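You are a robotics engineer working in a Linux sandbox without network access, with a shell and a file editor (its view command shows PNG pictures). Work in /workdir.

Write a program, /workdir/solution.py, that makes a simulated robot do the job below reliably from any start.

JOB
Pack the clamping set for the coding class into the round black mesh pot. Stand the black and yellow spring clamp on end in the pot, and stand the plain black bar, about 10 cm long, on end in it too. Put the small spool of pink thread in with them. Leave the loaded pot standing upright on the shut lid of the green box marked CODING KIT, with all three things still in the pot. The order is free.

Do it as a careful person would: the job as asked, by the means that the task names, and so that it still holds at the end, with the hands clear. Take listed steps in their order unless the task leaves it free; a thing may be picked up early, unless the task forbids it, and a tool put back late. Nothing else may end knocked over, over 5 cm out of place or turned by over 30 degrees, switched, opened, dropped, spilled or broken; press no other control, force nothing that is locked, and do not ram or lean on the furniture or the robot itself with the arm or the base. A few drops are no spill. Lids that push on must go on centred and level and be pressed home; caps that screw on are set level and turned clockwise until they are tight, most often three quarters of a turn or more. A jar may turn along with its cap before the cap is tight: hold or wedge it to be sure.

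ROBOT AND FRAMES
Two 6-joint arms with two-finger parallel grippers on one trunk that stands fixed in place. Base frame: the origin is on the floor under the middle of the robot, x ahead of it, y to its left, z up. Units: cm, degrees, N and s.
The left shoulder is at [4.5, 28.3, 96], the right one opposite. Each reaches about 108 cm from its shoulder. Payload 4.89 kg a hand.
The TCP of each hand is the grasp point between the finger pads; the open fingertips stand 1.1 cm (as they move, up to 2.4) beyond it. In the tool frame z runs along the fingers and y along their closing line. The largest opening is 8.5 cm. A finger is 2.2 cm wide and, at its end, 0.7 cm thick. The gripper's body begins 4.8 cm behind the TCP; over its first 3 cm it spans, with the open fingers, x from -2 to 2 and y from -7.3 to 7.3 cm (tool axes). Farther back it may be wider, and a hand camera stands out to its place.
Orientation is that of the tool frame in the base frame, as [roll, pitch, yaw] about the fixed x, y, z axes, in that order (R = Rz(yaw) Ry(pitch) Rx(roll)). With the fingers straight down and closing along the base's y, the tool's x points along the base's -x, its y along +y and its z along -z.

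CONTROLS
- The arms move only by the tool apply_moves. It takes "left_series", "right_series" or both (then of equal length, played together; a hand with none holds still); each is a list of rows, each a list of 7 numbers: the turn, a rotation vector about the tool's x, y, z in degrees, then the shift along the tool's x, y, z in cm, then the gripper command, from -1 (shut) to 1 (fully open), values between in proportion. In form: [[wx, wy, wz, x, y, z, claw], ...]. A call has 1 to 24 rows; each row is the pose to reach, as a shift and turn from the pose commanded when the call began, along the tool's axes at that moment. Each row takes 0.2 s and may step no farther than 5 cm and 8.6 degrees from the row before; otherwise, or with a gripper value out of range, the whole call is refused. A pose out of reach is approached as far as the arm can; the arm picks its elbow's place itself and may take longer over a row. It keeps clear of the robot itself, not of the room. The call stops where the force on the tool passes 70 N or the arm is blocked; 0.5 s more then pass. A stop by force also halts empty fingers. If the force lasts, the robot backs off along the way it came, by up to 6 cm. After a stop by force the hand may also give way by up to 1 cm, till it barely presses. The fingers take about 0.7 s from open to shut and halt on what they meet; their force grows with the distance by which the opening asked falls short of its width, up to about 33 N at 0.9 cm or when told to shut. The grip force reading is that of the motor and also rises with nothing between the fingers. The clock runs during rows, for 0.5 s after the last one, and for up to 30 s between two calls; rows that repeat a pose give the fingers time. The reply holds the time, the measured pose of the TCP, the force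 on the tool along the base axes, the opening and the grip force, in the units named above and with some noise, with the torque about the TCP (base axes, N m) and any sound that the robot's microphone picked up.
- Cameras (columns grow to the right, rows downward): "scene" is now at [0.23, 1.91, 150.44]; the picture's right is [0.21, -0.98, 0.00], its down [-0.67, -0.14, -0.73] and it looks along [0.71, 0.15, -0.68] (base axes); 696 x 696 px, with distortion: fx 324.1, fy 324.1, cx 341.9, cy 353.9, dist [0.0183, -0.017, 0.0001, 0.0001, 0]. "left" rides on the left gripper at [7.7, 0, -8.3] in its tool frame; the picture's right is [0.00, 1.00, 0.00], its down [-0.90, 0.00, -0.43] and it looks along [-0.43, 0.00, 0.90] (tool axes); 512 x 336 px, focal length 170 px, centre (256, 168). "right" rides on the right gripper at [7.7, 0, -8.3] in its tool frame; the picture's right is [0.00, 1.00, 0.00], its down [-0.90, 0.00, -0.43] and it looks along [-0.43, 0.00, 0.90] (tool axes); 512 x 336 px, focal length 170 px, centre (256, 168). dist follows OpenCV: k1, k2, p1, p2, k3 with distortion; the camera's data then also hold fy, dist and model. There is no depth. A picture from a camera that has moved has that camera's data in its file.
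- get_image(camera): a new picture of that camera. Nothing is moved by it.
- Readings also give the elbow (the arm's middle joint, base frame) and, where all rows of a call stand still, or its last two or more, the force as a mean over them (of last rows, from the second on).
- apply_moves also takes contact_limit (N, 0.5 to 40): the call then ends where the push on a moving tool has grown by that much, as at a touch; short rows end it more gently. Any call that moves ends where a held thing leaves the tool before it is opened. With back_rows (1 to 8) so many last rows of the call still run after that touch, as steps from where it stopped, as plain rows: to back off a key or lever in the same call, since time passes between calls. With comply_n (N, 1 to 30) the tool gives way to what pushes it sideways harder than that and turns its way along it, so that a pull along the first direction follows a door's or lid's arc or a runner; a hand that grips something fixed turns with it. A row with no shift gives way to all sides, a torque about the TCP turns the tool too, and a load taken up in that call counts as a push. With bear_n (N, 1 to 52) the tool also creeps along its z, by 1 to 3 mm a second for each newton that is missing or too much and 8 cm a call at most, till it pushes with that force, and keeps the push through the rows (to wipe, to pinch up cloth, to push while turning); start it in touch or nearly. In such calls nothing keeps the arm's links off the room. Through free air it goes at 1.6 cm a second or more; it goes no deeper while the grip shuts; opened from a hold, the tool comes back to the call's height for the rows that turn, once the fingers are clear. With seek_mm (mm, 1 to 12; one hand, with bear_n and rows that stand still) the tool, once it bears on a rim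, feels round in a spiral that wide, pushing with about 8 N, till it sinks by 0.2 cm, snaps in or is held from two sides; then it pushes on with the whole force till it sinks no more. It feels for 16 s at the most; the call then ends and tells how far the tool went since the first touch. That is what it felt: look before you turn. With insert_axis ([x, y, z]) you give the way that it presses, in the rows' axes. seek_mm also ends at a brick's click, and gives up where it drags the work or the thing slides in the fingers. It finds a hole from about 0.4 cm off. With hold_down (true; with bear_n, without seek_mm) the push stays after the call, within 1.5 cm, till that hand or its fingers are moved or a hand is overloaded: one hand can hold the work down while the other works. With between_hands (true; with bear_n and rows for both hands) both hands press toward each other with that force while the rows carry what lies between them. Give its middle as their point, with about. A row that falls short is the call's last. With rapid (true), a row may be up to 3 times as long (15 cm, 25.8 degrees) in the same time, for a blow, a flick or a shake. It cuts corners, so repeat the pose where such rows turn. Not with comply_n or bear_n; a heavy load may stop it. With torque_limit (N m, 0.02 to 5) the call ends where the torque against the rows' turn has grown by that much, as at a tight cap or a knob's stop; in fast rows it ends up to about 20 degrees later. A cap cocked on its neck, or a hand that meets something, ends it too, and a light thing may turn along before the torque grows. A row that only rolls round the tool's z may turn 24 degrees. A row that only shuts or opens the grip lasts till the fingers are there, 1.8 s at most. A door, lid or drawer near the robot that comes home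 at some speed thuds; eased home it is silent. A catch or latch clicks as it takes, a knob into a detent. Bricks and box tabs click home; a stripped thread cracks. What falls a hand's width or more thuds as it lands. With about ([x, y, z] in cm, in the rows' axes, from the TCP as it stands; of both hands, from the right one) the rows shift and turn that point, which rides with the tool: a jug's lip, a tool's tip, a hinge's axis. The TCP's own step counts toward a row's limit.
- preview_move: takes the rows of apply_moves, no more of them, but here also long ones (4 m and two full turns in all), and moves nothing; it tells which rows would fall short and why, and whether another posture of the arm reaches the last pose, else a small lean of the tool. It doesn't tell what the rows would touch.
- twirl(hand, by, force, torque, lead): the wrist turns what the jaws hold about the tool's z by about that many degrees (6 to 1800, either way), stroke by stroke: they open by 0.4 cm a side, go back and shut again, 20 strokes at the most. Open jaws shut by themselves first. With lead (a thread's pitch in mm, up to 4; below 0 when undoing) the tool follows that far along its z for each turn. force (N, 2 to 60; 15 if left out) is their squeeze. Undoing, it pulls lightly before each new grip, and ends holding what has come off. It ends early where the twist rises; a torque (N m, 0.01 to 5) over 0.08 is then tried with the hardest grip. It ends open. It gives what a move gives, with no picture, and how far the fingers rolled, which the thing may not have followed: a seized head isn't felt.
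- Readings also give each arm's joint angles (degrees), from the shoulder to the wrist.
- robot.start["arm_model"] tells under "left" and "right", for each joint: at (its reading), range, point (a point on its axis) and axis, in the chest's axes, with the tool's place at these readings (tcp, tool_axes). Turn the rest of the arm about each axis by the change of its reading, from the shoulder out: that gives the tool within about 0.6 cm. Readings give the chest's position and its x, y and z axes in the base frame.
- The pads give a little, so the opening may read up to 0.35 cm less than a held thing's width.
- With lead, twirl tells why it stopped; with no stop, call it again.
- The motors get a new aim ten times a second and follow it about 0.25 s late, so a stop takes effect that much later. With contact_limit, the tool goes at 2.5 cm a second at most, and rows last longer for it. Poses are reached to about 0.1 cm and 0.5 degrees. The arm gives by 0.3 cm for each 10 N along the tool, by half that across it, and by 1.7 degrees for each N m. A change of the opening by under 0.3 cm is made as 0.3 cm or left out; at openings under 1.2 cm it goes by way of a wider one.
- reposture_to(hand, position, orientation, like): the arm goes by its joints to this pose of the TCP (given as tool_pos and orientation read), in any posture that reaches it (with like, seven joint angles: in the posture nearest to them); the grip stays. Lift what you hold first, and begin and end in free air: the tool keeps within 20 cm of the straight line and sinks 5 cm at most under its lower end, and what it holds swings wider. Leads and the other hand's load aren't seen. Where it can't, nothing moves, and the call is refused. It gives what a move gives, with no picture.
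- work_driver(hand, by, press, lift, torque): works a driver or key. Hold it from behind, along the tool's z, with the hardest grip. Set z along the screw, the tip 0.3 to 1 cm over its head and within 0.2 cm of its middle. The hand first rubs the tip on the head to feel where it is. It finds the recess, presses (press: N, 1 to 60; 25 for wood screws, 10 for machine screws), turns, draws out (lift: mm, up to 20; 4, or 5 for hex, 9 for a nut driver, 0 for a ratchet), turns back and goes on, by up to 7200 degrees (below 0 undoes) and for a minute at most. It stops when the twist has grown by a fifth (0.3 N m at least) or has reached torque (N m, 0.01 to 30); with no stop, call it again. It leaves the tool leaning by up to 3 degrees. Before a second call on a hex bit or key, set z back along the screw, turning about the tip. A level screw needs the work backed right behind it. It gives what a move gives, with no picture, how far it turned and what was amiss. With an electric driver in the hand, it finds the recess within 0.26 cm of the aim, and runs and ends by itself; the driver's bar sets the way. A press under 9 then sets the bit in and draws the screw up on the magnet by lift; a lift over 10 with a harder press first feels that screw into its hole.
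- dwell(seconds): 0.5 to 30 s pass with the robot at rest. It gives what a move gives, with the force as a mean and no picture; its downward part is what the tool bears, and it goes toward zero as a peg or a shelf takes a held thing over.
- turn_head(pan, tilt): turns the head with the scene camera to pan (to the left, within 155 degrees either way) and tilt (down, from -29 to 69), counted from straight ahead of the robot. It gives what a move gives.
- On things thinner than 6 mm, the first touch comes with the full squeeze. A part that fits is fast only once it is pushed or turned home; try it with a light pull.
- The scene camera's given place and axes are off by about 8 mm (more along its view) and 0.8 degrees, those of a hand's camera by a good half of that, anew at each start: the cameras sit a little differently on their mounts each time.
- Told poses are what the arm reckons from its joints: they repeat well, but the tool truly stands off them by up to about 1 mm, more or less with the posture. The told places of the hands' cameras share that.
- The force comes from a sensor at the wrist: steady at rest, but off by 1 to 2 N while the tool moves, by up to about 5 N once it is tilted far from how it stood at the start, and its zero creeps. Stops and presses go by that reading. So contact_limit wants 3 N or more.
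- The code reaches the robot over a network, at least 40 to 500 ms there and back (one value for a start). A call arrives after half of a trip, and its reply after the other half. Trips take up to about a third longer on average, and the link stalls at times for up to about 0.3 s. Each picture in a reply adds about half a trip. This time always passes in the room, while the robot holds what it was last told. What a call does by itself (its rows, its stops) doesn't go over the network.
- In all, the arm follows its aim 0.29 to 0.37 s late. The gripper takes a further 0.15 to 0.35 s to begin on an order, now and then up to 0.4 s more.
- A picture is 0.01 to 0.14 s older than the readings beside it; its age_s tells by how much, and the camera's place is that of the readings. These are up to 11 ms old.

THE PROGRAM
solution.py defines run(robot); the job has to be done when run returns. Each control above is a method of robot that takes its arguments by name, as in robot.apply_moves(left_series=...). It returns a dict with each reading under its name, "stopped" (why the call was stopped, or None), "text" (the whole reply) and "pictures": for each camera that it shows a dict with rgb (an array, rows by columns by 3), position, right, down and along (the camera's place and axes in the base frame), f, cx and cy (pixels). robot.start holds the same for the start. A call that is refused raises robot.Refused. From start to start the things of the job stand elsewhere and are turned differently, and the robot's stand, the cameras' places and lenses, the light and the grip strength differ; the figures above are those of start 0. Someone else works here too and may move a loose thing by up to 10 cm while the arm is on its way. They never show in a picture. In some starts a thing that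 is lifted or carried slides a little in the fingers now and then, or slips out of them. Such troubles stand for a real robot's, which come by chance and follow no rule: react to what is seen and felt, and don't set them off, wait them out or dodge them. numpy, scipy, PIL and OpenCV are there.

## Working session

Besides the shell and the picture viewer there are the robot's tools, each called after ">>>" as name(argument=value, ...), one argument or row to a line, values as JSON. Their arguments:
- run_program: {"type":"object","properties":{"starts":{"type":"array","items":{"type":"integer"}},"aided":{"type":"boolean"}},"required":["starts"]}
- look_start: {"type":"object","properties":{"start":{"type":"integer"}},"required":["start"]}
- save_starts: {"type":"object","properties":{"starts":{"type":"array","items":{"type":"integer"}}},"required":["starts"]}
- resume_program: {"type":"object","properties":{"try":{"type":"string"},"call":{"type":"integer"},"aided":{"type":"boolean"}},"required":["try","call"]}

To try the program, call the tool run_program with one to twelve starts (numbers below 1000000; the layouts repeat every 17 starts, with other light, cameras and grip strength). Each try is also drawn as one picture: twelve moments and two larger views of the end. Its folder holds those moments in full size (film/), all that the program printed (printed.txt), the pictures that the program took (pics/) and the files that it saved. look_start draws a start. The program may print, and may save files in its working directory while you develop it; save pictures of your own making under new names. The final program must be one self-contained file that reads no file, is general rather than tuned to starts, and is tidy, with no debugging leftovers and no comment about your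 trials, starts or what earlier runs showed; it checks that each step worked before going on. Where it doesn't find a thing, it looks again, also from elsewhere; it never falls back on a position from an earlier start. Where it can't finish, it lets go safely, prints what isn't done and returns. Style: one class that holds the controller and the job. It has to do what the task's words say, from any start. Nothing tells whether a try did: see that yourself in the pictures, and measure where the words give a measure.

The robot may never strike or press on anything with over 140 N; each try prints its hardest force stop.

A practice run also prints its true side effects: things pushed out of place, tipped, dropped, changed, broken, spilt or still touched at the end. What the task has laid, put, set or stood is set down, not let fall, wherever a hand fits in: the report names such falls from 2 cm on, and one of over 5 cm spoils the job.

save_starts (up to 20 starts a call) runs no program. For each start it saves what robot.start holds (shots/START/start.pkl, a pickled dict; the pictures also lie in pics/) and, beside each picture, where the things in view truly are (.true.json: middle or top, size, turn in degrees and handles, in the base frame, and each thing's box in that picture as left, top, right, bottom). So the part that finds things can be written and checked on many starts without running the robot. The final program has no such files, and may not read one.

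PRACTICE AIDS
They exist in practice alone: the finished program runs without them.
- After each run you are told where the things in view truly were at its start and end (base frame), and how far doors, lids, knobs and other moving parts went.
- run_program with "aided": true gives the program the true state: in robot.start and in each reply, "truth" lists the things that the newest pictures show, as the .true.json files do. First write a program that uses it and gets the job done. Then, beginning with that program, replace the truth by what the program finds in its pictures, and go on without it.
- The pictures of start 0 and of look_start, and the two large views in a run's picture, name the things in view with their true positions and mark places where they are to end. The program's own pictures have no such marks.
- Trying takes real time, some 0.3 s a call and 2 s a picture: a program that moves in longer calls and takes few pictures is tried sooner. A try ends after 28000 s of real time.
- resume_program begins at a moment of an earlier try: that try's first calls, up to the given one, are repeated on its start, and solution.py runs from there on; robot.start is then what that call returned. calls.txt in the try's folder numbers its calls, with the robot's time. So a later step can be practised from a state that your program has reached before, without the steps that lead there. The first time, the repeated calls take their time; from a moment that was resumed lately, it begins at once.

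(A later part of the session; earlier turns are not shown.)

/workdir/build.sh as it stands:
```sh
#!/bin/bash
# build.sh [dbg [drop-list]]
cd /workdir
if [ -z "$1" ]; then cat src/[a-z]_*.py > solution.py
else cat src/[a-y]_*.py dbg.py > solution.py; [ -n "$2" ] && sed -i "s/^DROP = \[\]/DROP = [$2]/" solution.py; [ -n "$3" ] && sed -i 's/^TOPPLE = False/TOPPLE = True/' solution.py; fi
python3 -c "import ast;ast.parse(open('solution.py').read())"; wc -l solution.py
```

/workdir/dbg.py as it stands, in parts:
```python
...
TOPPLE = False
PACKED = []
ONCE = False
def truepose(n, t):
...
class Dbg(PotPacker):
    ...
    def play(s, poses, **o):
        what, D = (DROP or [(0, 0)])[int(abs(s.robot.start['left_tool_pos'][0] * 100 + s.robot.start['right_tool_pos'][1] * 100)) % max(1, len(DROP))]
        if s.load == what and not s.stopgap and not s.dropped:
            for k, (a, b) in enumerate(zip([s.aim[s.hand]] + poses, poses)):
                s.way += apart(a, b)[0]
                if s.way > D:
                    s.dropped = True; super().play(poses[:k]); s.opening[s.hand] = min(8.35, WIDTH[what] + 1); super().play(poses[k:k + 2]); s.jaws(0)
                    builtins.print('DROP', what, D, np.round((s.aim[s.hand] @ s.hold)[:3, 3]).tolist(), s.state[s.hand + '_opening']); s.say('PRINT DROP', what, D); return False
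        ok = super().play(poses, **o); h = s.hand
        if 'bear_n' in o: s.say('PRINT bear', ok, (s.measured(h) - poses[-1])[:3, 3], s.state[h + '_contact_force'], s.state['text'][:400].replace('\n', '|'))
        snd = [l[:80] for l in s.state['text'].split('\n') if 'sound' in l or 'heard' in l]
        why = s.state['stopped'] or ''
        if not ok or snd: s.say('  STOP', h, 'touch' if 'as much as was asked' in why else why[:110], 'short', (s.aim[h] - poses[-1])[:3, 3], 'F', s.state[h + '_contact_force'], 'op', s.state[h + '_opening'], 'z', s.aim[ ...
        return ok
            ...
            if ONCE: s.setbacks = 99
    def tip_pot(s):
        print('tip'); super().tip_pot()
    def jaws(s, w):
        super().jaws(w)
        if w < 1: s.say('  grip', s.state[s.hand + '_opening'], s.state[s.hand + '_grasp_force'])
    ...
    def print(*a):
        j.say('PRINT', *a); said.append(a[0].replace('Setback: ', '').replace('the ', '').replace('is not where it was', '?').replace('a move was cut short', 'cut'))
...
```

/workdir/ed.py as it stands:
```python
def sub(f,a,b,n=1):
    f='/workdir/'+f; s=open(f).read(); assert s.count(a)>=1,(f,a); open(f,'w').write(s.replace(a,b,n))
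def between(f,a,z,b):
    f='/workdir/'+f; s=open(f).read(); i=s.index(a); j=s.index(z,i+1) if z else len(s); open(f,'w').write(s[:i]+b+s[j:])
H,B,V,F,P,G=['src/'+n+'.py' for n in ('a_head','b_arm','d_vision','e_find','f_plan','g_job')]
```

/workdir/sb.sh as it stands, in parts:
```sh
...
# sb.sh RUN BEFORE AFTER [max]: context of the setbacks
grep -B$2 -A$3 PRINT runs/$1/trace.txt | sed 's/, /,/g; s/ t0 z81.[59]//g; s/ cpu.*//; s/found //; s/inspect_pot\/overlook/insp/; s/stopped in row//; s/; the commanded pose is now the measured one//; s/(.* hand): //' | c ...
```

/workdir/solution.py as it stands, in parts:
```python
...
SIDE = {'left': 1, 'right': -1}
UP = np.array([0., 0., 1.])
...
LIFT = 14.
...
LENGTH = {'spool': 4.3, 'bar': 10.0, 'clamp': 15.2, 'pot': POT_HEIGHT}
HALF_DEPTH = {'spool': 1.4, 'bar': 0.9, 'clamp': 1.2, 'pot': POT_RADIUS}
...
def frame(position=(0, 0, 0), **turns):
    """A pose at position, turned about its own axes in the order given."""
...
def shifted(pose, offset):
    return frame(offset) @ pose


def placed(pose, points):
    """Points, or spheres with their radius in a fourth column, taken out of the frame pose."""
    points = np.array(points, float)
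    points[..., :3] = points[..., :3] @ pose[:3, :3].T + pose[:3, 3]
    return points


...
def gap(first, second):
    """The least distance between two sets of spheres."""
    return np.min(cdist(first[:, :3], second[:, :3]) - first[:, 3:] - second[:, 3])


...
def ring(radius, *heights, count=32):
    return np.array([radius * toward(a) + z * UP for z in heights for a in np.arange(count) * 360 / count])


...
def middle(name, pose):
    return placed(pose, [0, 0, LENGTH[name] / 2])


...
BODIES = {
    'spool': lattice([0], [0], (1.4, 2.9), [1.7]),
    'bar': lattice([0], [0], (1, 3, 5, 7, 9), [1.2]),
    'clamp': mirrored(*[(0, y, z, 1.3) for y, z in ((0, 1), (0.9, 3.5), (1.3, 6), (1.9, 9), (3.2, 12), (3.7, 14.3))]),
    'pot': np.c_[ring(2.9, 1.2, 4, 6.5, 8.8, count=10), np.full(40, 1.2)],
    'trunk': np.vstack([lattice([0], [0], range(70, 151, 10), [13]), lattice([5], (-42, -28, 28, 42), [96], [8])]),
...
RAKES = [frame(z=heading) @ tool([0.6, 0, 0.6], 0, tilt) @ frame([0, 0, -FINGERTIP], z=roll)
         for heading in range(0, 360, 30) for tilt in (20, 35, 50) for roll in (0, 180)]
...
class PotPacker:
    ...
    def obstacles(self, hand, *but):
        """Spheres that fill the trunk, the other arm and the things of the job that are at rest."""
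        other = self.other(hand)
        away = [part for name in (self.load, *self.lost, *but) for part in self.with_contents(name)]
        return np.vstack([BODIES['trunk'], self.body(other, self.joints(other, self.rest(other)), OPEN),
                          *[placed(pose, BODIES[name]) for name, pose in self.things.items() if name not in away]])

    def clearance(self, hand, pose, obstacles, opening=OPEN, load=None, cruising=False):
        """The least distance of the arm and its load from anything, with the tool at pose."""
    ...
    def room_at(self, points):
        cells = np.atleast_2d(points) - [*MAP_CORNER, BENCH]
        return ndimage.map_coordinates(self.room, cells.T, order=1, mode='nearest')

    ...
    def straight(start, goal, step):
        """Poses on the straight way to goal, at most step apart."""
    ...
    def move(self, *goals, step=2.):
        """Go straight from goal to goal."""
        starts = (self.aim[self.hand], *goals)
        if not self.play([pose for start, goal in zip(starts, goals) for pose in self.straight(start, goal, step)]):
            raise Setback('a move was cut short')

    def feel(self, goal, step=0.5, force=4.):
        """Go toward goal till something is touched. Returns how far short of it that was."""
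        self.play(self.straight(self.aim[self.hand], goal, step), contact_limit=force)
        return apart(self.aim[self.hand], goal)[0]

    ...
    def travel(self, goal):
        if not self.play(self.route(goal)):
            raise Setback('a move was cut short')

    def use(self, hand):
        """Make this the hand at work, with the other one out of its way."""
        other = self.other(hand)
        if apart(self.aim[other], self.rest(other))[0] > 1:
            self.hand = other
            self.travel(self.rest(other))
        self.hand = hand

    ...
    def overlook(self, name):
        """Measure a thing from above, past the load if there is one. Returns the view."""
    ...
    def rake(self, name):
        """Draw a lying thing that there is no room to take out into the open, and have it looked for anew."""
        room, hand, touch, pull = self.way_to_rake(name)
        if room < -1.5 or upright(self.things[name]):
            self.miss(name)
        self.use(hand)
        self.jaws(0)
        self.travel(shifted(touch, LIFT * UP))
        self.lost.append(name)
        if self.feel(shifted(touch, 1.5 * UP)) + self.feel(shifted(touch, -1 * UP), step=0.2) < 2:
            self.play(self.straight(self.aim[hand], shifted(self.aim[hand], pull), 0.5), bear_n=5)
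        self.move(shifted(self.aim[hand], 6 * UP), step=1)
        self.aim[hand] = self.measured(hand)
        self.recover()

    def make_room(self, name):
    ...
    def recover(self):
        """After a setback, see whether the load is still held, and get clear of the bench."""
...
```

```bash
cd /workdir && cat > e1.py <<'EOF'
from ed import *
between(G,"            self.play(self.straight(self.aim[hand], shifted(self.aim[hand], pull), 0.5), bear_n=5)","        self.recover()\n","""            self.move(shifted(self.aim[hand], -0.3 * UP))
            self.feel(shifted(self.aim[hand], pull), force=15)
""")
s=open('dbg.py').read()
s=s.replace("if 'bear_n' in o:","if o.get('contact_limit') == 15:").replace(", s.state['text'][:400].replace('\\n', '|'))",")")
open('dbg.py','w').write(s)
EOF
python3 e1.py; ./build.sh dbg && sed -i "s/^PACKED = \[\]/PACKED = ['spool']/; s/^ONCE = False/ONCE = True/" solution.py; for r in 017_start11 031_start61 032_start47 025_start56 026_start51 014_start6; do echo $r; grep -E "search|make_room/overlook" runs/$r/trace.txt | sed -n '5,9p' | cut -c1-120; done
```

```text
1487 solution.py
017_start11
 116.4 PIC 25 make_room/overlook spool:[60.7, 4.1, 84.0] t0 z81.9 pot:[59.3, 2.8, 86.4] t0 z81.5
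 167.5 search bar [69.0, -19.0, 82.4] true [69.0, -18.7, 82.4] 0
 173.4 PIC 40 make_room/overlook spool:[60.7, 4.1, 84.0] t0 z81.9 pot:[59.3, 2.8, 86.4] t0 z81.5
 218.2 search bar [69.0, -19.0, 82.4] true [68.9, -18.7, 82.4] 0
 224.3 PIC 54 make_room/overlook spool:[60.7, 4.1, 84.0] t0 z81.9 pot:[59.3, 2.8, 86.4] t0 z81.5
031_start61
  97.2 search spool [65.5, -0.5, 83.65] true [65.8, -0.9, 82.9] 90
 124.9 search spool [65.5, -0.5, 83.65] true [65.8, -0.9, 82.9] 90
 153.1 search spool [65.5, -0.5, 83.65] true [65.8, -0.9, 82.9] 90
 161.8 PIC 54 make_room/overlook pot:[61.2, 14.9, 86.4] t0 z81.5
 200.4 search spool [65.5, -0.5, 83.65] true [65.8, -0.9, 82.9] 90
032_start47
 123.7 search spool [54.0, 5.5, 83.65] true [53.9, 5.4, 82.9] 90
 136.5 PIC 32 make_room/overlook pot:[69.7, 5.1, 86.4] t0 z81.5
 212.6 search spool [58.0, 15.0, 83.65] true [58.0, 14.3, 82.9] 90
 224.8 PIC 48 make_room/overlook pot:[69.7, 5.1, 86.4] t0 z81.5
 296.3 PIC 56 make_room/overlook pot:[69.7, 5.1, 86.4] t0 z81.5
025_start56
 165.5 PIC 31 make_room/overlook spool:[51.3, 9.3, 84.0] t0 z81.9 pot:[49.9, 10.8, 86.4] t0 z81.5 bar:[51.6, 12.0, 86.9]
 375.5 PIC 50 make_room/overlook pot:[59.6, 11.9, 85.4] t91 z79.7
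 439.2 PIC 56 make_room/overlook pot:[59.6, 11.9, 85.4] t91 z79.7
 498.2 PIC 62 make_room/overlook pot:[59.6, 11.9, 85.4] t91 z79.7
026_start51
 370.8 PIC 48 make_room/overlook pot:[65.7, 18.3, 85.4] t90 z80.7
 435.0 PIC 54 make_room/overlook pot:[62.0, 20.1, 85.4] t90 z80.7
 463.5 PIC 58 make_room/overlook pot:[62.0, 20.1, 85.4] t90 z80.7
 538.0 search bar [51.0, 31.5, 82.4] true [61.7, 19.2, 86.7] 94
 565.2 search bar [50.5, 30.5, 82.4] true [61.7, 19.2, 86.7] 94
014_start6
 177.8 search bar [60.0, -23.0, 82.4] true [60.1, -22.6, 82.4] 0
 231.9 search bar [66.5, -16.0, 82.4] true [66.4, -15.7, 82.3] 90
 272.1 search bar [66.5, -16.0, 82.4] true [66.4, -15.7, 82.3] 90
 312.7 search bar [66.5, -15.5, 82.4] true [66.4, -15.7, 82.3] 90
 353.7 search bar [49.0, 42.5, 82.4] true [66.4, -15.7, 82.3] 90
```

>>> resume_program(
  try="033_start70",
  call=167,
  aided=true,
)

```text
start 70: the program ran to its end; ended at 367 s after 52 calls; force stops 0; side effects: none; picture: runs/037_start70/film.png
truly, at the start (base frame, cm): thread spool middle [72.5, 15.7, 83.6], turned 120.0 degrees; pen pot middle [66.8, 3.2, 86.4], turned -1.0 degrees; spring clamp middle [62.8, 49.6, 82.7], turned -129.0 degrees; black spacer bar middle [65.7, -8.3, 82.4], turned 15.0 degrees; kit box middle [97.0, 6.3, 103.4], turned -91.0 degrees
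truly, at the end (base frame, cm): 
truly, parts that move: science class set lid turns from 0 (shut) to 130 (open) degrees: -0 at the start, -0 to -0 on the way, -0 at the end; coding kit lid turns from 0 (shut) to 130 (open) degrees: -0 at the start, -0 to -0 on the way, -0 at the end; spray bottle trigger turns from 0 (shut) to 20 (open) degrees: -0 at the start, -0 to -0 on the way, -0 at the end; first circuits lid turns from 0 (shut) to 130 (open) degrees: -0 at the start, -0 to -0 on the way, -0 at the end; motors kit lid turns from 0 (shut) to 130 (open) degrees: -0 at the start, -0 to -0 on the way, -0 at the end
rake bar 0.0
Not done: bar is not in pot; clamp is not in pot; pot does not stand on lid.
```

```bash
cd /workdir && sed -n '/PRINT rake/,$p' runs/037_start70/trace.txt | cut -c1-200
```

```text
 331.2 PRINT rake bar 0.04 left [79.31, -5.54, 85.44] [0.55, 0.53, -0.64] [0.46, 0.45, 0.77] [-6.65, -4.44, 0.0]
 335.6   grip 0.0 10.9
 349.9   STOP left touch short [0.04, -0.09, 1.23] F [0.8, -0.1, 1.8] op 0.0 z 85.67
 355.1 PRINT bear True [0.09, 0.09, 0.31] [3.1, 2.0, 7.3]
 367.4 PRINT Not done: the bar is not in the pot; the clamp is not in the pot; the pot does not stand on the lid.
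```

```bash
cd /workdir && python3 - <<'EOF'
s=open('dbg.py').read()
s=s.replace("ONCE = False\n","ONCE = False\nSHOVE = False\n",1)
s=s.replace("    def tip_pot(s):",'''    shoved = False
    def advance(s):
        if SHOVE and s.room is not None and not s.shoved:
            s.shoved = True; name = ('bar', 'clamp')[int(abs(s.robot.start['left_tool_pos'][0] * 100)) % 2]
            s.overlook(name); pose = s.things[name]; ways = []
            back = pose @ frame([-HALF_DEPTH[name], 0, 0.5 * LENGTH[name]], y=-90)
            for u in ring(1, 0, count=48):
                for d in np.arange(2, 40, 0.5):
                    body = placed(shifted(pose, d * u), BODIES[name])
                    if gap(body, s.obstacles(s.hand, name)) < 1 or body[:, 0].min() < 52: break
                    if (s.room_at(body[:, :3] + 8 * UP) - body[:, 3]).min() < 0.2:
                        mid = s.room_at(middle(name, shifted(pose, d * u)) + 8 * UP)[0]; ways.append((mid + 0.03 * d, d * u)); break
            pull = min(ways, key=lambda w: w[0])[1]
            room, hand, touch = max([(min(s.clearance(h, shifted(back @ r, w), s.obstacles(h, name), 0) for w in (0 * UP, LIFT * UP, pull / 2, pull, pull + LIFT * UP)), h, back @ r) for h in SIDE for r in RAKES], key=lambda w: w[0])
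            builtins.print('shove', name, np.round(pull), round(room, 1))
            s.use(hand); s.jaws(0); s.travel(shifted(touch, LIFT * UP)); s.feel(shifted(touch, 1.5 * UP)); s.feel(shifted(touch, -UP), step=0.2)
            s.move(shifted(s.aim[hand], -0.3 * UP)); s.feel(shifted(s.aim[hand], pull), force=9); s.lost.append(name); s.recover()
        super().advance()
    def tip_pot(s):''',1)
open('dbg.py','w').write(s)
EOF
./build.sh dbg && sed -i "s/^SHOVE = False/SHOVE = True/" solution.py
```

```text
1506 solution.py
```

>>> run_program(
  starts=[70,72,73,75,80],
  aided=true,
)

```text
start 70: the program ran to its end; ended at 497 s after 260 calls; force stops 0; side effects: none; picture: runs/038_start70/film.png
truly, at the start (base frame, cm): thread spool middle [72.5, 15.7, 83.6], turned 120.0 degrees; pen pot middle [66.8, 3.2, 86.4], turned -1.0 degrees; spring clamp middle [62.8, 49.6, 82.7], turned -129.0 degrees; black spacer bar middle [65.7, -8.3, 82.4], turned 15.0 degrees; kit box middle [97.0, 6.3, 103.4], turned -91.0 degrees
truly, at the end (base frame, cm): thread spool middle [96.8, 4.8, 109.2], turned 77.0 degrees; pen pot middle [95.0, 5.8, 111.6], turned -12.0 degrees; spring clamp middle [94.5, 3.3, 114.7], turned -162.0 degrees; black spacer bar middle [95.6, 8.3, 112.1], turned -11.0 degrees; kit box middle [97.0, 6.3, 103.4], turned -91.0 degrees
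truly, parts that move: science class set lid turns from 0 (shut) to 130 (open) degrees: -0 at the start, -0 to -0 on the way, -0 at the end; first circuits lid turns from 0 (shut) to 130 (open) degrees: -0 at the start, -0 to -0 on the way, -0 at the end; motors kit lid turns from 0 (shut) to 130 (open) degrees: -0 at the start, -0 to -0 on the way, -0 at the end; coding kit lid turns from 0 (shut) to 130 (open) degrees: -0 at the start, -0 to -0 on the way, -0 at the end; spray bottle trigger turns from 0 (shut) to 20 (open) degrees: -0 at the start, -0 to -0 on the way, -0 at the end; middle window handle turns from 0 (shut) to 110 (open) degrees: -0 at the start, -0 to -0 on the way, -0 at the end
shove bar [13.  0.  0.] -0.3
rake bar 0.3
bar ?. cut. Done.

start 72: the program ran to its end; ended at 370 s after 205 calls; force stops 0; side effects: none; picture: runs/038_start72/film.png
truly, at the start (base frame, cm): thread spool middle [64.4, -8.7, 83.6], turned -145.0 degrees; pen pot middle [54.2, 17.1, 86.4], turned -94.0 degrees; spring clamp middle [58.3, 65.2, 82.7], turned 57.0 degrees; black spacer bar middle [69.4, 13.6, 82.4], turned -119.0 degrees; kit box middle [92.0, 11.3, 103.4], turned -91.0 degrees
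truly, at the end (base frame, cm): thread spool middle [92.6, 9.2, 109.2], turned 176.0 degrees; pen pot middle [90.9, 10.4, 111.6], turned -94.0 degrees; spring clamp middle [91.3, 8.2, 114.6], turned -171.0 degrees; black spacer bar middle [92.8, 12.1, 112.1], turned -43.0 degrees; kit box middle [92.0, 11.3, 103.4], turned -91.0 degrees; lamp pouch middle [45.6, -45.2, 82.3], turned -48.0 degrees; fan pouch middle [52.0, -57.1, 83.6], turned -60.0 degrees
truly, parts that move: spray bottle trigger turns from 0 (shut) to 20 (open) degrees: -0 at the start, -0 to -0 on the way, -0 at the end; test key slides from 0 (shut) to 2 (open) mm: -0 at the start, -0 to -0 on the way, -0 at the end; coding kit lid turns from 0 (shut) to 130 (open) degrees: -0 at the start, -0 to -0 on the way, -0 at the end; science class set lid turns from 0 (shut) to 130 (open) degrees: -0 at the start, -0 to -0 on the way, -0 at the end; motors kit lid turns from 0 (shut) to 130 (open) degrees: -0 at the start, -0 to -0 on the way, -0 at the end; first circuits lid turns from 0 (shut) to 130 (open) degrees: -0 at the start, -0 to -0 on the way, -0 at the end; middle window handle turns from 0 (shut) to 110 (open) degrees: -0 at the start, -0 to -0 on the way, -0 at the end
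shove clamp [ 16. -28.   0.] 1.6
Done.

start 73: the program ran to its end; ended at 435 s after 241 calls; force stops 0; side effects: none; picture: runs/038_start73/film.png
truly, at the start (base frame, cm): thread spool middle [52.3, -24.3, 83.6], turned -132.0 degrees; pen pot middle [49.6, 10.8, 86.4], turned -119.0 degrees; spring clamp middle [63.5, 28.3, 82.7], turned 160.0 degrees; black spacer bar middle [64.8, -0.6, 82.4], turned -170.0 degrees; kit box middle [92.0, 6.3, 103.4], turned -91.0 degrees
truly, at the end (base frame, cm): thread spool middle [92.2, 3.4, 109.2], turned 178.0 degrees; pen pot middle [90.5, 4.7, 111.6], turned -122.0 degrees; spring clamp middle [90.9, 2.5, 114.6], turned -173.0 degrees; black spacer bar middle [92.0, 6.0, 112.1], turned 132.0 degrees; kit box middle [92.0, 6.3, 103.4], turned -91.0 degrees; lamp pouch middle [45.6, -50.2, 82.3], turned -48.0 degrees
truly, parts that move: spray bottle trigger turns from 0 (shut) to 20 (open) degrees: -0 at the start, -0 to -0 on the way, -0 at the end; science class set lid turns from 0 (shut) to 130 (open) degrees: -0 at the start, -0 to -0 on the way, -0 at the end; coding kit lid turns from 0 (shut) to 130 (open) degrees: -0 at the start, -0 to -0 on the way, -0 at the end; motors kit lid turns from 0 (shut) to 130 (open) degrees: -0 at the start, -0 to -0 on the way, -0 at the end; first circuits lid turns from 0 (shut) to 130 (open) degrees: -0 at the start, -0 to -0 on the way, -0 at the end; middle window handle turns from 0 (shut) to 110 (open) degrees: -0 at the start, -0 to -0 on the way, -0 at the end
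shove bar [8. 8. 0.] 0.1
rake bar 0.6
Done.

start 75: the program ran to its end; ended at 438 s after 233 calls; force stops 0; side effects: none; picture: runs/038_start75/film.png
truly, at the start (base frame, cm): thread spool middle [51.0, 12.4, 83.6], turned -101.0 degrees; pen pot middle [63.4, 12.1, 86.4], turned -82.0 degrees; spring clamp middle [71.6, 28.0, 82.7], turned 72.0 degrees; black spacer bar middle [54.8, 3.3, 82.4], turned 7.0 degrees; kit box middle [92.0, 6.3, 103.4], turned -91.0 degrees
truly, at the end (base frame, cm): thread spool middle [91.2, 3.3, 109.2], turned -176.0 degrees; pen pot middle [90.5, 5.3, 111.6], turned -115.0 degrees; spring clamp middle [89.7, 3.2, 114.6], turned 156.0 degrees; black spacer bar middle [92.6, 5.6, 112.1], turned 99.0 degrees; kit box middle [92.0, 6.3, 103.4], turned -91.0 degrees; lamp pouch middle [45.6, -50.2, 82.3], turned -48.0 degrees
truly, parts that move: spray bottle trigger turns from 0 (shut) to 20 (open) degrees: -0 at the start, -0 to -0 on the way, -0 at the end; coding kit lid turns from 0 (shut) to 130 (open) degrees: -0 at the start, -0 to -0 on the way, -0 at the end; science class set lid turns from 0 (shut) to 130 (open) degrees: -0 at the start, -0 to -0 on the way, -0 at the end; motors kit lid turns from 0 (shut) to 130 (open) degrees: -0 at the start, -0 to -0 on the way, -0 at the end; first circuits lid turns from 0 (shut) to 130 (open) degrees: -0 at the start, -0 to -0 on the way, -0 at the end; middle window handle turns from 0 (shut) to 110 (open) degrees: -0 at the start, -0 to -0 on the way, -0 at the end
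shove clamp [2. 0. 0.] 0.6
spool ?. Done.

start 80: the program ran to its end; ended at 417 s after 216 calls; force stops 0; side effects: none; picture: runs/038_start80/film.png
truly, at the start (base frame, cm): thread spool middle [72.9, -2.1, 83.6], turned 133.0 degrees; pen pot middle [58.0, -6.3, 86.4], turned 145.0 degrees; spring clamp middle [58.6, 14.6, 82.7], turned 39.0 degrees; black spacer bar middle [77.4, -18.2, 82.4], turned -158.0 degrees; kit box middle [97.0, 1.3, 103.4], turned -91.0 degrees
truly, at the end (base frame, cm): thread spool middle [97.9, 0.5, 109.2], turned 137.0 degrees; pen pot middle [95.7, 0.6, 111.6], turned 173.0 degrees; spring clamp middle [97.3, -0.8, 114.7], turned -132.0 degrees; black spacer bar middle [96.2, 2.7, 112.1], turned -14.0 degrees; kit box middle [97.0, 1.3, 103.4], turned -91.0 degrees; lamp pouch middle [50.6, -55.2, 82.3], turned -48.0 degrees
truly, parts that move: science class set lid turns from 0 (shut) to 130 (open) degrees: -0 at the start, -0 to -0 on the way, -0 at the end; motors kit lid turns from 0 (shut) to 130 (open) degrees: -0 at the start, -0 to -0 on the way, -0 at the end; first circuits lid turns from 0 (shut) to 130 (open) degrees: -0 at the start, -0 to -0 on the way, -0 at the end; coding kit lid turns from 0 (shut) to 130 (open) degrees: -0 at the start, -0 to -0 on the way, -0 at the end; spray bottle trigger turns from 0 (shut) to 20 (open) degrees: -0 at the start, -0 to -0 on the way, -0 at the end; middle window handle turns from 0 (shut) to 110 (open) degrees: -0 at the start, -0 to -0 on the way, -0 at the end
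shove bar [5. 1. 0.] -1.1
rake bar -0.1
Done.
```

```bash
cd /workdir && for s in 70 72 73 75 80; do echo == $s; grep -E "STOP|PRINT" runs/038_start$s/trace.txt | sed 's/, /,/g' | cut -c1-130 | grep -v "op 2\.[67]\|op 1\.[456].* z 9[0-9]\|op 7\.[89]"; done; ./build.sh; awk 'length>120' solution.py; cp solution.py fallback2.py; rm -rf src_v5; cp -r src src_v5
```

```text
== 70
  78.0   STOP right touch short [-0.03,-0.03,1.18] F [-0.8,1.0,0.2] op 0.0 z 85.62
 175.7 PRINT rake bar 0.35 left [77.04,-6.64,85.44] [0.53,0.55,-0.64] [0.45,0.46,0.77] [-5.66,-5.66,0.0]
 194.4   STOP left touch short [0.03,-0.04,1.25] F [0.3,-0.2,2.7] op 0.0 z 85.69
 199.8 PRINT bear True [0.05,0.01,0.29] [2.8,1.1,5.8]
 250.7 PRINT Setback: the bar is not where it was.
 436.8   STOP left stopped in row 10 (left hand): the held thing left the tool; the commanded pose is now the measured one short [
 436.8 PRINT Setback: a move was cut short.
 497.2 PRINT Done.
== 72
  67.8   STOP left touch short [0.08,0.04,1.26] F [1.8,0.3,2.3] op 0.0 z 86.3
  73.7   STOP left touch short [-11.21,19.21,0.29] F [2.1,-0.6,1.7] op 0.0 z 86.29
 194.7   STOP left touch short [0.08,0.06,2.54] F [0.1,-0.5,1.8] op 1.61 z 84.2
 370.4 PRINT Done.
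== 73
  70.3   STOP right touch short [-0.03,-0.02,1.26] F [1.7,0.7,-0.1] op 0.0 z 85.7
 151.9 PRINT rake bar 0.58 right [72.59,4.89,85.44] [0.75,0.13,-0.64] [0.63,0.11,0.77] [-7.85,1.56,0.0]
 171.6   STOP right touch short [-0.05,-0.06,1.26] F [1.8,0.8,0.0] op 0.0 z 85.7
 176.7 PRINT bear True [0.08,-0.14,0.35] [2.3,-4.3,7.6]
 316.6   STOP left touch short [-0.02,0.05,2.64] F [0.5,0.0,0.5] op 1.56 z 84.27
 435.4 PRINT Done.
== 75
  71.4   STOP left touch short [-0.03,-0.02,1.33] F [-2.2,-0.1,2.3] op 0.0 z 86.37
 116.5 PRINT Setback: the spool is not where it was.
 310.4   STOP left touch short [-0.04,-0.02,2.42] F [-0.1,0.6,2.0] op 1.56 z 84.19
 438.0 PRINT Done.
== 80
  82.0   STOP right touch short [0.04,-0.03,1.17] F [-0.6,0.6,2.4] op 0.0 z 85.61
  86.1   STOP right touch short [-1.12,-0.22,0.29] F [0.0,1.5,5.2] op 0.0 z 85.6
 167.0 PRINT rake bar -0.1 right [80.23,-16.64,85.44] [0.74,-0.19,-0.64] [-0.62,0.16,-0.77] [-7.85,-1.56,0.0]
 182.8   STOP right touch short [-0.04,-0.03,1.17] F [-1.8,0.2,3.8] op 0.0 z 85.61
 188.1 PRINT bear True [0.01,-0.02,0.3] [0.1,-0.2,9.3]
 416.5 PRINT Done.
1392 solution.py
```

>>> run_program(
  starts=[82,83,84,85,86,87,88,89,90,91,92,93],
)

```text
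start 82: the program ran to its end; ended at 342 s after 183 calls; force stops 0; side effects: none; picture: runs/039_start82/film.png
truly, at the start (base frame, cm): thread spool middle [70.7, -2.0, 83.6], turned -1.0 degrees; pen pot middle [60.3, 3.3, 86.4], turned -27.0 degrees; spring clamp middle [57.5, 38.4, 82.7], turned 10.0 degrees; black spacer bar middle [72.5, -14.2, 82.4], turned -132.0 degrees; kit box middle [97.0, 1.3, 103.4], turned -91.0 degrees
truly, at the end (base frame, cm): thread spool middle [96.7, -1.6, 109.2], turned -158.0 degrees; pen pot middle [95.6, 0.2, 111.6], turned -42.0 degrees; spring clamp middle [93.8, -1.4, 114.7], turned 151.0 degrees; black spacer bar middle [98.0, 1.1, 112.1], turned 111.0 degrees; kit box middle [97.0, 1.3, 103.4], turned -91.0 degrees
truly, parts that move: spray bottle trigger turns from 0 (shut) to 20 (open) degrees: -0 at the start, -0 to -0 on the way, -0 at the end; science class set lid turns from 0 (shut) to 130 (open) degrees: -0 at the start, -0 to -0 on the way, -0 at the end; coding kit lid turns from 0 (shut) to 130 (open) degrees: -0 at the start, -0 to -0 on the way, -0 at the end; first circuits lid turns from 0 (shut) to 130 (open) degrees: -0 at the start, -0 to -0 on the way, -0 at the end; motors kit lid turns from 0 (shut) to 130 (open) degrees: -0 at the start, -0 to -0 on the way, -0 at the end; middle window handle turns from 0 (shut) to 110 (open) degrees: -0 at the start, -0 to -0 on the way, -0 at the end
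Setback: the spool is not where it was.
Done.

start 83: the program ran to its end; ended at 383 s after 213 calls; force stops 0; side effects: none; picture: runs/039_start83/film.png
truly, at the start (base frame, cm): thread spool middle [75.6, 9.6, 83.6], turned 40.0 degrees; pen pot middle [73.5, -5.1, 86.4], turned 175.0 degrees; spring clamp middle [68.1, 23.4, 82.7], turned -9.0 degrees; black spacer bar middle [56.9, -4.7, 82.4], turned -99.0 degrees; kit box middle [97.0, 6.3, 103.4], turned -91.0 degrees
truly, at the end (base frame, cm): thread spool middle [96.7, 4.7, 109.2], turned 5.0 degrees; pen pot middle [95.0, 6.1, 111.6], turned -173.0 degrees; spring clamp middle [92.5, 6.2, 114.7], turned 115.0 degrees; black spacer bar middle [94.4, 4.3, 112.1], turned 17.0 degrees; kit box middle [97.0, 6.3, 103.4], turned -91.0 degrees; lamp pouch middle [50.6, -50.2, 82.3], turned -48.0 degrees
truly, parts that move: science class set lid turns from 0 (shut) to 130 (open) degrees: -0 at the start, -0 to -0 on the way, -0 at the end; motors kit lid turns from 0 (shut) to 130 (open) degrees: -0 at the start, -0 to -0 on the way, -0 at the end; coding kit lid turns from 0 (shut) to 130 (open) degrees: -0 at the start, -0 to -0 on the way, -0 at the end; first circuits lid turns from 0 (shut) to 130 (open) degrees: -0 at the start, -0 to -0 on the way, -0 at the end; spray bottle trigger turns from 0 (shut) to 20 (open) degrees: -0 at the start, -0 to -0 on the way, -0 at the end; middle window handle turns from 0 (shut) to 110 (open) degrees: -0 at the start, -0 to -0 on the way, -0 at the end
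Setback: the bar has caught on the rim.
Setback: the bar has caught on the rim.
Setback: the jaws did not close on the pot.
Setback: the jaws did not close on the pot.
Done.

start 84: the program ran to its end; ended at 408 s after 252 calls; force stops 0; side effects: none; picture: runs/039_start84/film.png
truly, at the start (base frame, cm): thread spool middle [53.9, -11.6, 83.6], turned -42.0 degrees; pen pot middle [59.8, -2.5, 86.4], turned -73.0 degrees; spring clamp middle [49.3, 33.6, 82.7], turned -159.0 degrees; black spacer bar middle [63.5, -15.8, 82.4], turned 86.0 degrees; kit box middle [87.0, 1.3, 103.4], turned -91.0 degrees; spray bottle trigger middle [79.0, 17.7, 104.0], turned to -0.0 degrees (shut 0.0, open 20.0)
truly, at the end (base frame, cm): thread spool middle [87.2, -0.7, 109.2], turned -90.0 degrees; pen pot middle [85.8, 0.6, 111.6], turned -75.0 degrees; spring clamp middle [85.9, -1.5, 114.6], turned -180.0 degrees; black spacer bar middle [87.8, 2.1, 112.1], turned 43.0 degrees; kit box middle [87.0, 1.3, 103.4], turned -91.0 degrees; lamp pouch middle [40.6, -55.2, 82.3], turned -48.0 degrees; light sensor pouch middle [44.9, -47.0, 82.2], turned -119.0 degrees; beeper pouch middle [46.6, -59.8, 82.2], turned -30.0 degrees; fan pouch middle [47.0, -67.1, 83.6], turned -60.0 degrees; push switch pouch middle [51.2, -55.2, 82.4], turned -34.0 degrees
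truly, parts that move: spray bottle trigger turns from 0 (shut) to 20 (open) degrees: -0 at the start, -0 to -0 on the way, -0 at the end; science class set lid turns from 0 (shut) to 130 (open) degrees: -0 at the start, -0 to -0 on the way, -0 at the end; coding kit lid turns from 0 (shut) to 130 (open) degrees: -0 at the start, -0 to -0 on the way, -0 at the end; motors kit lid turns from 0 (shut) to 130 (open) degrees: -0 at the start, -0 to -0 on the way, -0 at the end; first circuits lid turns from 0 (shut) to 130 (open) degrees: -0 at the start, -0 to -0 on the way, -0 at the end; middle window handle turns from 0 (shut) to 110 (open) degrees: -0 at the start, -0 to -0 on the way, -0 at the end
Setback: a move was cut short.
Setback: the bar is not where it was.
Setback: a move was cut short.
Done.

start 85: the program ran to its end; ended at 397 s after 185 calls; force stops 0; side effects: none; picture: runs/039_start85/film.png
truly, at the start (base frame, cm): thread spool middle [53.9, 17.3, 83.6], turned -173.0 degrees; pen pot middle [68.0, 9.0, 86.4], turned 110.0 degrees; spring clamp middle [51.9, 29.7, 82.7], turned -121.0 degrees; black spacer bar middle [58.9, -5.3, 82.4], turned -159.0 degrees; kit box middle [92.0, 11.3, 103.4], turned -91.0 degrees; spray bottle trigger middle [84.0, 27.7, 104.0], turned to -0.0 degrees (shut 0.0, open 20.0)
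truly, at the end (base frame, cm): thread spool middle [89.8, 8.0, 109.2], turned 130.0 degrees; pen pot middle [90.2, 10.2, 111.6], turned 73.0 degrees; spring clamp middle [88.5, 8.8, 114.6], turned 125.0 degrees; black spacer bar middle [92.3, 9.2, 112.1], turned 70.0 degrees; kit box middle [92.0, 11.3, 103.4], turned -91.0 degrees; lamp pouch middle [45.6, -45.2, 82.3], turned -48.0 degrees; fan pouch middle [52.0, -57.1, 83.6], turned -60.0 degrees
truly, parts that move: spray bottle trigger turns from 0 (shut) to 20 (open) degrees: -0 at the start, -0 to -0 on the way, -0 at the end; science class set lid turns from 0 (shut) to 130 (open) degrees: -0 at the start, -0 to -0 on the way, -0 at the end; coding kit lid turns from 0 (shut) to 130 (open) degrees: -0 at the start, -0 to -0 on the way, -0 at the end; motors kit lid turns from 0 (shut) to 130 (open) degrees: -0 at the start, -0 to -0 on the way, -0 at the end; first circuits lid turns from 0 (shut) to 130 (open) degrees: -0 at the start, -0 to -0 on the way, -0 at the end; middle window handle turns from 0 (shut) to 110 (open) degrees: -0 at the start, -0 to -0 on the way, -0 at the end
Setback: a move was cut short.
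Done.

start 86: the program ran to its end; ended at 264 s after 151 calls; force stops 0; side effects: none; picture: runs/039_start86/film.png
truly, at the start (base frame, cm): thread spool middle [52.0, -18.7, 83.6], turned -100.0 degrees; pen pot middle [69.4, -3.4, 86.4], turned 159.0 degrees; spring clamp middle [60.0, 44.7, 82.7], turned -74.0 degrees; black spacer bar middle [65.5, -20.0, 82.4], turned -149.0 degrees; kit box middle [92.0, 1.3, 103.4], turned -91.0 degrees
truly, at the end (base frame, cm): thread spool middle [92.6, -0.8, 109.2], turned -145.0 degrees; pen pot middle [91.0, 0.6, 111.6], turned 180.0 degrees; spring clamp middle [91.3, -1.5, 114.6], turned -180.0 degrees; black spacer bar middle [93.1, 2.0, 112.1], turned -50.0 degrees; kit box middle [92.0, 1.2, 103.4], turned -91.0 degrees; lamp pouch middle [45.6, -55.2, 82.3], turned -48.0 degrees; light sensor pouch middle [49.9, -47.0, 82.2], turned -119.0 degrees
truly, parts that move: spray bottle trigger turns from 0 (shut) to 20 (open) degrees: -0 at the start, -0 to -0 on the way, -0 at the end; science class set lid turns from 0 (shut) to 130 (open) degrees: -0 at the start, -0 to -0 on the way, -0 at the end; coding kit lid turns from 0 (shut) to 130 (open) degrees: -0 at the start, -0 to -0 on the way, -0 at the end; motors kit lid turns from 0 (shut) to 130 (open) degrees: -0 at the start, -0 to -0 on the way, -0 at the end; first circuits lid turns from 0 (shut) to 130 (open) degrees: -0 at the start, -0 to -0 on the way, -0 at the end; middle window handle turns from 0 (shut) to 110 (open) degrees: -0 at the start, -0 to -0 on the way, -0 at the end
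Done.

start 87: the program ran to its end; ended at 585 s after 337 calls; force stops 0; side effects: none; picture: runs/039_start87/film.png
truly, at the start (base frame, cm): thread spool middle [72.5, 15.7, 83.6], turned 120.0 degrees; pen pot middle [66.8, 3.2, 86.4], turned -1.0 degrees; spring clamp middle [62.8, 49.6, 82.7], turned -129.0 degrees; black spacer bar middle [65.7, -8.3, 82.4], turned 15.0 degrees; kit box middle [97.0, 6.3, 103.4], turned -91.0 degrees
truly, at the end (base frame, cm): thread spool middle [96.8, 4.7, 109.2], turned -75.0 degrees; pen pot middle [95.3, 6.1, 111.6], turned -1.0 degrees; spring clamp middle [95.5, 3.9, 114.6], turned 180.0 degrees; black spacer bar middle [97.1, 7.4, 112.1], turned 137.0 degrees; kit box middle [97.0, 6.3, 103.4], turned -91.0 degrees; lamp pouch middle [50.6, -50.2, 82.3], turned -48.0 degrees
truly, parts that move: science class set lid turns from 0 (shut) to 130 (open) degrees: -0 at the start, -0 to -0 on the way, -0 at the end; coding kit lid turns from 0 (shut) to 130 (open) degrees: -0 at the start, -0 to -0 on the way, -0 at the end; spray bottle trigger turns from 0 (shut) to 20 (open) degrees: -0 at the start, -0 to -0 on the way, -0 at the end; first circuits lid turns from 0 (shut) to 130 (open) degrees: -0 at the start, -0 to -0 on the way, -0 at the end; motors kit lid turns from 0 (shut) to 130 (open) degrees: -0 at the start, -0 to -0 on the way, -0 at the end; middle window handle turns from 0 (shut) to 110 (open) degrees: -0 at the start, -0 to -0 on the way, -0 at the end
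Setback: the jaws did not close on the spool.
Setback: the spool is not where it was.
Setback: a move was cut short.
Setback: the spool is off its place.
Setback: a move was cut short.
Setback: the spool is off its place.
Setback: a move was cut short.
Setback: the spool is off its place.
Done.

start 88: the program ran to its end; ended at 330 s after 161 calls; force stops 0; side effects: none; picture: runs/039_start88/film.png
truly, at the start (base frame, cm): thread spool middle [58.3, -13.4, 83.6], turned 70.0 degrees; pen pot middle [53.8, -6.2, 86.4], turned 177.0 degrees; spring clamp middle [57.2, 17.7, 82.7], turned -102.0 degrees; black spacer bar middle [53.9, -21.1, 82.4], turned -106.0 degrees; kit box middle [92.0, 1.3, 103.4], turned -91.0 degrees
truly, at the end (base frame, cm): thread spool middle [92.6, -0.5, 109.2], turned -73.0 degrees; pen pot middle [91.1, 1.1, 111.6], turned 174.0 degrees; spring clamp middle [91.2, -1.1, 114.6], turned 178.0 degrees; black spacer bar middle [93.1, 2.2, 112.1], turned 126.0 degrees; kit box middle [92.0, 1.3, 103.4], turned -91.0 degrees; lamp pouch middle [45.6, -55.2, 82.3], turned -48.0 degrees; light sensor pouch middle [49.9, -47.0, 82.2], turned -119.0 degrees
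truly, parts that move: spray bottle trigger turns from 0 (shut) to 20 (open) degrees: -0 at the start, -0 to -0 on the way, -0 at the end; science class set lid turns from 0 (shut) to 130 (open) degrees: -0 at the start, -0 to -0 on the way, -0 at the end; first circuits lid turns from 0 (shut) to 130 (open) degrees: -0 at the start, -0 to -0 on the way, -0 at the end; coding kit lid turns from 0 (shut) to 130 (open) degrees: -0 at the start, -0 to -0 on the way, -0 at the end; motors kit lid turns from 0 (shut) to 130 (open) degrees: -0 at the start, -0 to -0 on the way, -0 at the end; middle window handle turns from 0 (shut) to 110 (open) degrees: -0 at the start, -0 to -0 on the way, -0 at the end
Setback: the pot is off its place.
Done.

start 89: the program ran to its end; ended at 743 s after 403 calls; force stops 0; side effects: none; picture: runs/039_start89/film.png
truly, at the start (base frame, cm): thread spool middle [64.4, -8.7, 83.6], turned -145.0 degrees; pen pot middle [54.2, 17.1, 86.4], turned -94.0 degrees; spring clamp middle [58.3, 65.2, 82.7], turned 57.0 degrees; black spacer bar middle [69.4, 13.6, 82.4], turned -119.0 degrees; kit box middle [92.0, 11.3, 103.4], turned -91.0 degrees
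truly, at the end (base frame, cm): thread spool middle [92.8, 10.6, 109.2], turned 178.0 degrees; pen pot middle [90.8, 11.5, 111.6], turned -105.0 degrees; spring clamp middle [91.7, 9.5, 114.6], turned -164.0 degrees; black spacer bar middle [92.7, 13.2, 112.1], turned 40.0 degrees; kit box middle [92.0, 11.3, 103.4], turned -91.0 degrees; lamp pouch middle [45.6, -45.2, 82.3], turned -48.0 degrees; fan pouch middle [52.0, -57.1, 83.6], turned -60.0 degrees
truly, parts that move: spray bottle trigger turns from 0 (shut) to 20 (open) degrees: -0 at the start, -0 to -0 on the way, -0 at the end; science class set lid turns from 0 (shut) to 130 (open) degrees: -0 at the start, -0 to -0 on the way, -0 at the end; coding kit lid turns from 0 (shut) to 130 (open) degrees: -0 at the start, -0 to -0 on the way, -0 at the end; first circuits lid turns from 0 (shut) to 130 (open) degrees: -0 at the start, -0 to -0 on the way, -0 at the end; motors kit lid turns from 0 (shut) to 130 (open) degrees: -0 at the start, -0 to -0 on the way, -0 at the end; middle window handle turns from 0 (shut) to 110 (open) degrees: -0 at the start, -0 to -0 on the way, -0 at the end
Setback: a move was cut short.
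Setback: the spool is off its place.
Setback: the bar is not where it was.
Setback: a move was cut short.
Setback: the pot has slipped out.
Done.

start 90: the program ran to its end; ended at 345 s after 175 calls; force stops 0; side effects: none; picture: runs/039_start90/film.png
truly, at the start (base frame, cm): thread spool middle [52.3, -24.3, 83.6], turned -132.0 degrees; pen pot middle [49.6, 10.8, 86.4], turned -119.0 degrees; spring clamp middle [63.5, 28.3, 82.7], turned 160.0 degrees; black spacer bar middle [64.8, -0.6, 82.4], turned -170.0 degrees; kit box middle [92.0, 6.3, 103.4], turned -91.0 degrees
truly, at the end (base frame, cm): thread spool middle [92.0, 4.1, 109.2], turned -179.0 degrees; pen pot middle [90.4, 5.4, 111.6], turned -117.0 degrees; spring clamp middle [90.7, 3.3, 114.6], turned -179.0 degrees; black spacer bar middle [92.2, 6.6, 112.1], turned 126.0 degrees; kit box middle [92.0, 6.3, 103.4], turned -91.0 degrees; lamp pouch middle [45.6, -50.2, 82.3], turned -48.0 degrees
truly, parts that move: spray bottle trigger turns from 0 (shut) to 20 (open) degrees: -0 at the start, -0 to -0 on the way, -0 at the end; science class set lid turns from 0 (shut) to 130 (open) degrees: -0 at the start, -0 to -0 on the way, -0 at the end; coding kit lid turns from 0 (shut) to 130 (open) degrees: -0 at the start, -0 to -0 on the way, -0 at the end; first circuits lid turns from 0 (shut) to 130 (open) degrees: -0 at the start, -0 to -0 on the way, -0 at the end; motors kit lid turns from 0 (shut) to 130 (open) degrees: -0 at the start, -0 to -0 on the way, -0 at the end; middle window handle turns from 0 (shut) to 110 (open) degrees: -0 at the start, -0 to -0 on the way, -0 at the end
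Done.

start 91: the program ran to its end; ended at 322 s after 179 calls; force stops 0; side effects: none; picture: runs/039_start91/film.png
truly, at the start (base frame, cm): thread spool middle [58.1, 10.4, 83.6], turned -81.0 degrees; pen pot middle [72.0, 5.5, 86.4], turned 160.0 degrees; spring clamp middle [72.5, 28.3, 82.7], turned -168.0 degrees; black spacer bar middle [55.0, -26.3, 82.4], turned 2.0 degrees; kit box middle [97.0, 6.3, 103.4], turned -91.0 degrees
truly, at the end (base frame, cm): thread spool middle [97.2, 4.9, 109.2], turned -122.0 degrees; pen pot middle [95.6, 6.1, 111.6], turned 163.0 degrees; spring clamp middle [95.7, 4.0, 114.6], turned -180.0 degrees; black spacer bar middle [97.5, 7.4, 112.1], turned -39.0 degrees; kit box middle [97.0, 6.3, 103.4], turned -91.0 degrees; lamp pouch middle [50.6, -50.2, 82.3], turned -48.0 degrees
truly, parts that move: science class set lid turns from 0 (shut) to 130 (open) degrees: -0 at the start, -0 to -0 on the way, -0 at the end; coding kit lid turns from 0 (shut) to 130 (open) degrees: -0 at the start, -0 to -0 on the way, -0 at the end; spray bottle trigger turns from 0 (shut) to 20 (open) degrees: -0 at the start, -0 to -0 on the way, -0 at the end; motors kit lid turns from 0 (shut) to 130 (open) degrees: -0 at the start, -0 to -0 on the way, -0 at the end; first circuits lid turns from 0 (shut) to 130 (open) degrees: -0 at the start, -0 to -0 on the way, -0 at the end; middle window handle turns from 0 (shut) to 110 (open) degrees: -0 at the start, -0 to -0 on the way, -0 at the end
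Setback: the spool is not where it was.
Done.

start 92: the program ran to its end; ended at 303 s after 173 calls; force stops 0; side effects: none; picture: runs/039_start92/film.png
truly, at the start (base frame, cm): thread spool middle [51.0, 12.4, 83.6], turned -101.0 degrees; pen pot middle [63.4, 12.1, 86.4], turned -82.0 degrees; spring clamp middle [71.6, 28.0, 82.7], turned 72.0 degrees; black spacer bar middle [54.8, 3.3, 82.4], turned 7.0 degrees; kit box middle [92.0, 6.3, 103.4], turned -91.0 degrees
truly, at the end (base frame, cm): thread spool middle [91.6, 7.0, 109.2], turned -48.0 degrees; pen pot middle [90.1, 5.4, 111.6], turned -79.0 degrees; spring clamp middle [90.6, 3.3, 114.6], turned -174.0 degrees; black spacer bar middle [92.2, 4.5, 112.1], turned 56.0 degrees; kit box middle [92.0, 6.3, 103.4], turned -91.0 degrees; lamp pouch middle [45.6, -50.2, 82.3], turned -48.0 degrees
truly, parts that move: spray bottle trigger turns from 0 (shut) to 20 (open) degrees: -0 at the start, -0 to -0 on the way, -0 at the end; science class set lid turns from 0 (shut) to 130 (open) degrees: -0 at the start, -0 to -0 on the way, -0 at the end; coding kit lid turns from 0 (shut) to 130 (open) degrees: -0 at the start, -0 to -0 on the way, -0 at the end; motors kit lid turns from 0 (shut) to 130 (open) degrees: -0 at the start, -0 to -0 on the way, -0 at the end; first circuits lid turns from 0 (shut) to 130 (open) degrees: -0 at the start, -0 to -0 on the way, -0 at the end; middle window handle turns from 0 (shut) to 110 (open) degrees: -0 at the start, -0 to -0 on the way, -0 at the end
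Done.

start 93: the program ran to its end; ended at 388 s after 224 calls; force stops 0; side effects: none; picture: runs/039_start93/film.png
truly, at the start (base frame, cm): thread spool middle [56.1, -16.9, 83.6], turned -66.0 degrees; pen pot middle [65.4, 16.1, 86.4], turned 111.0 degrees; spring clamp middle [60.9, 39.9, 82.7], turned -21.0 degrees; black spacer bar middle [64.3, -9.7, 82.4], turned -164.0 degrees; kit box middle [92.0, 11.3, 103.4], turned -91.0 degrees; spray bottle trigger middle [84.0, 27.7, 104.0], turned to -0.0 degrees (shut 0.0, open 20.0)
truly, at the end (base frame, cm): thread spool middle [92.0, 9.6, 109.2], turned -75.0 degrees; pen pot middle [90.6, 11.1, 111.6], turned 108.0 degrees; spring clamp middle [90.6, 8.9, 114.6], turned 176.0 degrees; black spacer bar middle [92.5, 12.2, 112.1], turned 123.0 degrees; kit box middle [92.0, 11.3, 103.4], turned -91.0 degrees; lamp pouch middle [45.6, -45.2, 82.3], turned -48.0 degrees; fan pouch middle [52.0, -57.1, 83.6], turned -60.0 degrees
truly, parts that move: spray bottle trigger turns from 0 (shut) to 20 (open) degrees: -0 at the start, -0 to -0 on the way, -0 at the end; science class set lid turns from 0 (shut) to 130 (open) degrees: -0 at the start, -0 to -0 on the way, -0 at the end; coding kit lid turns from 0 (shut) to 130 (open) degrees: -0 at the start, -0 to -0 on the way, -0 at the end; motors kit lid turns from 0 (shut) to 130 (open) degrees: -0 at the start, -0 to -0 on the way, -0 at the end; first circuits lid turns from 0 (shut) to 130 (open) degrees: -0 at the start, -0 to -0 on the way, -0 at the end; middle window handle turns from 0 (shut) to 110 (open) degrees: -0 at the start, -0 to -0 on the way, -0 at the end
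Setback: a move was cut short.
Setback: a move was cut short.
Done.
```

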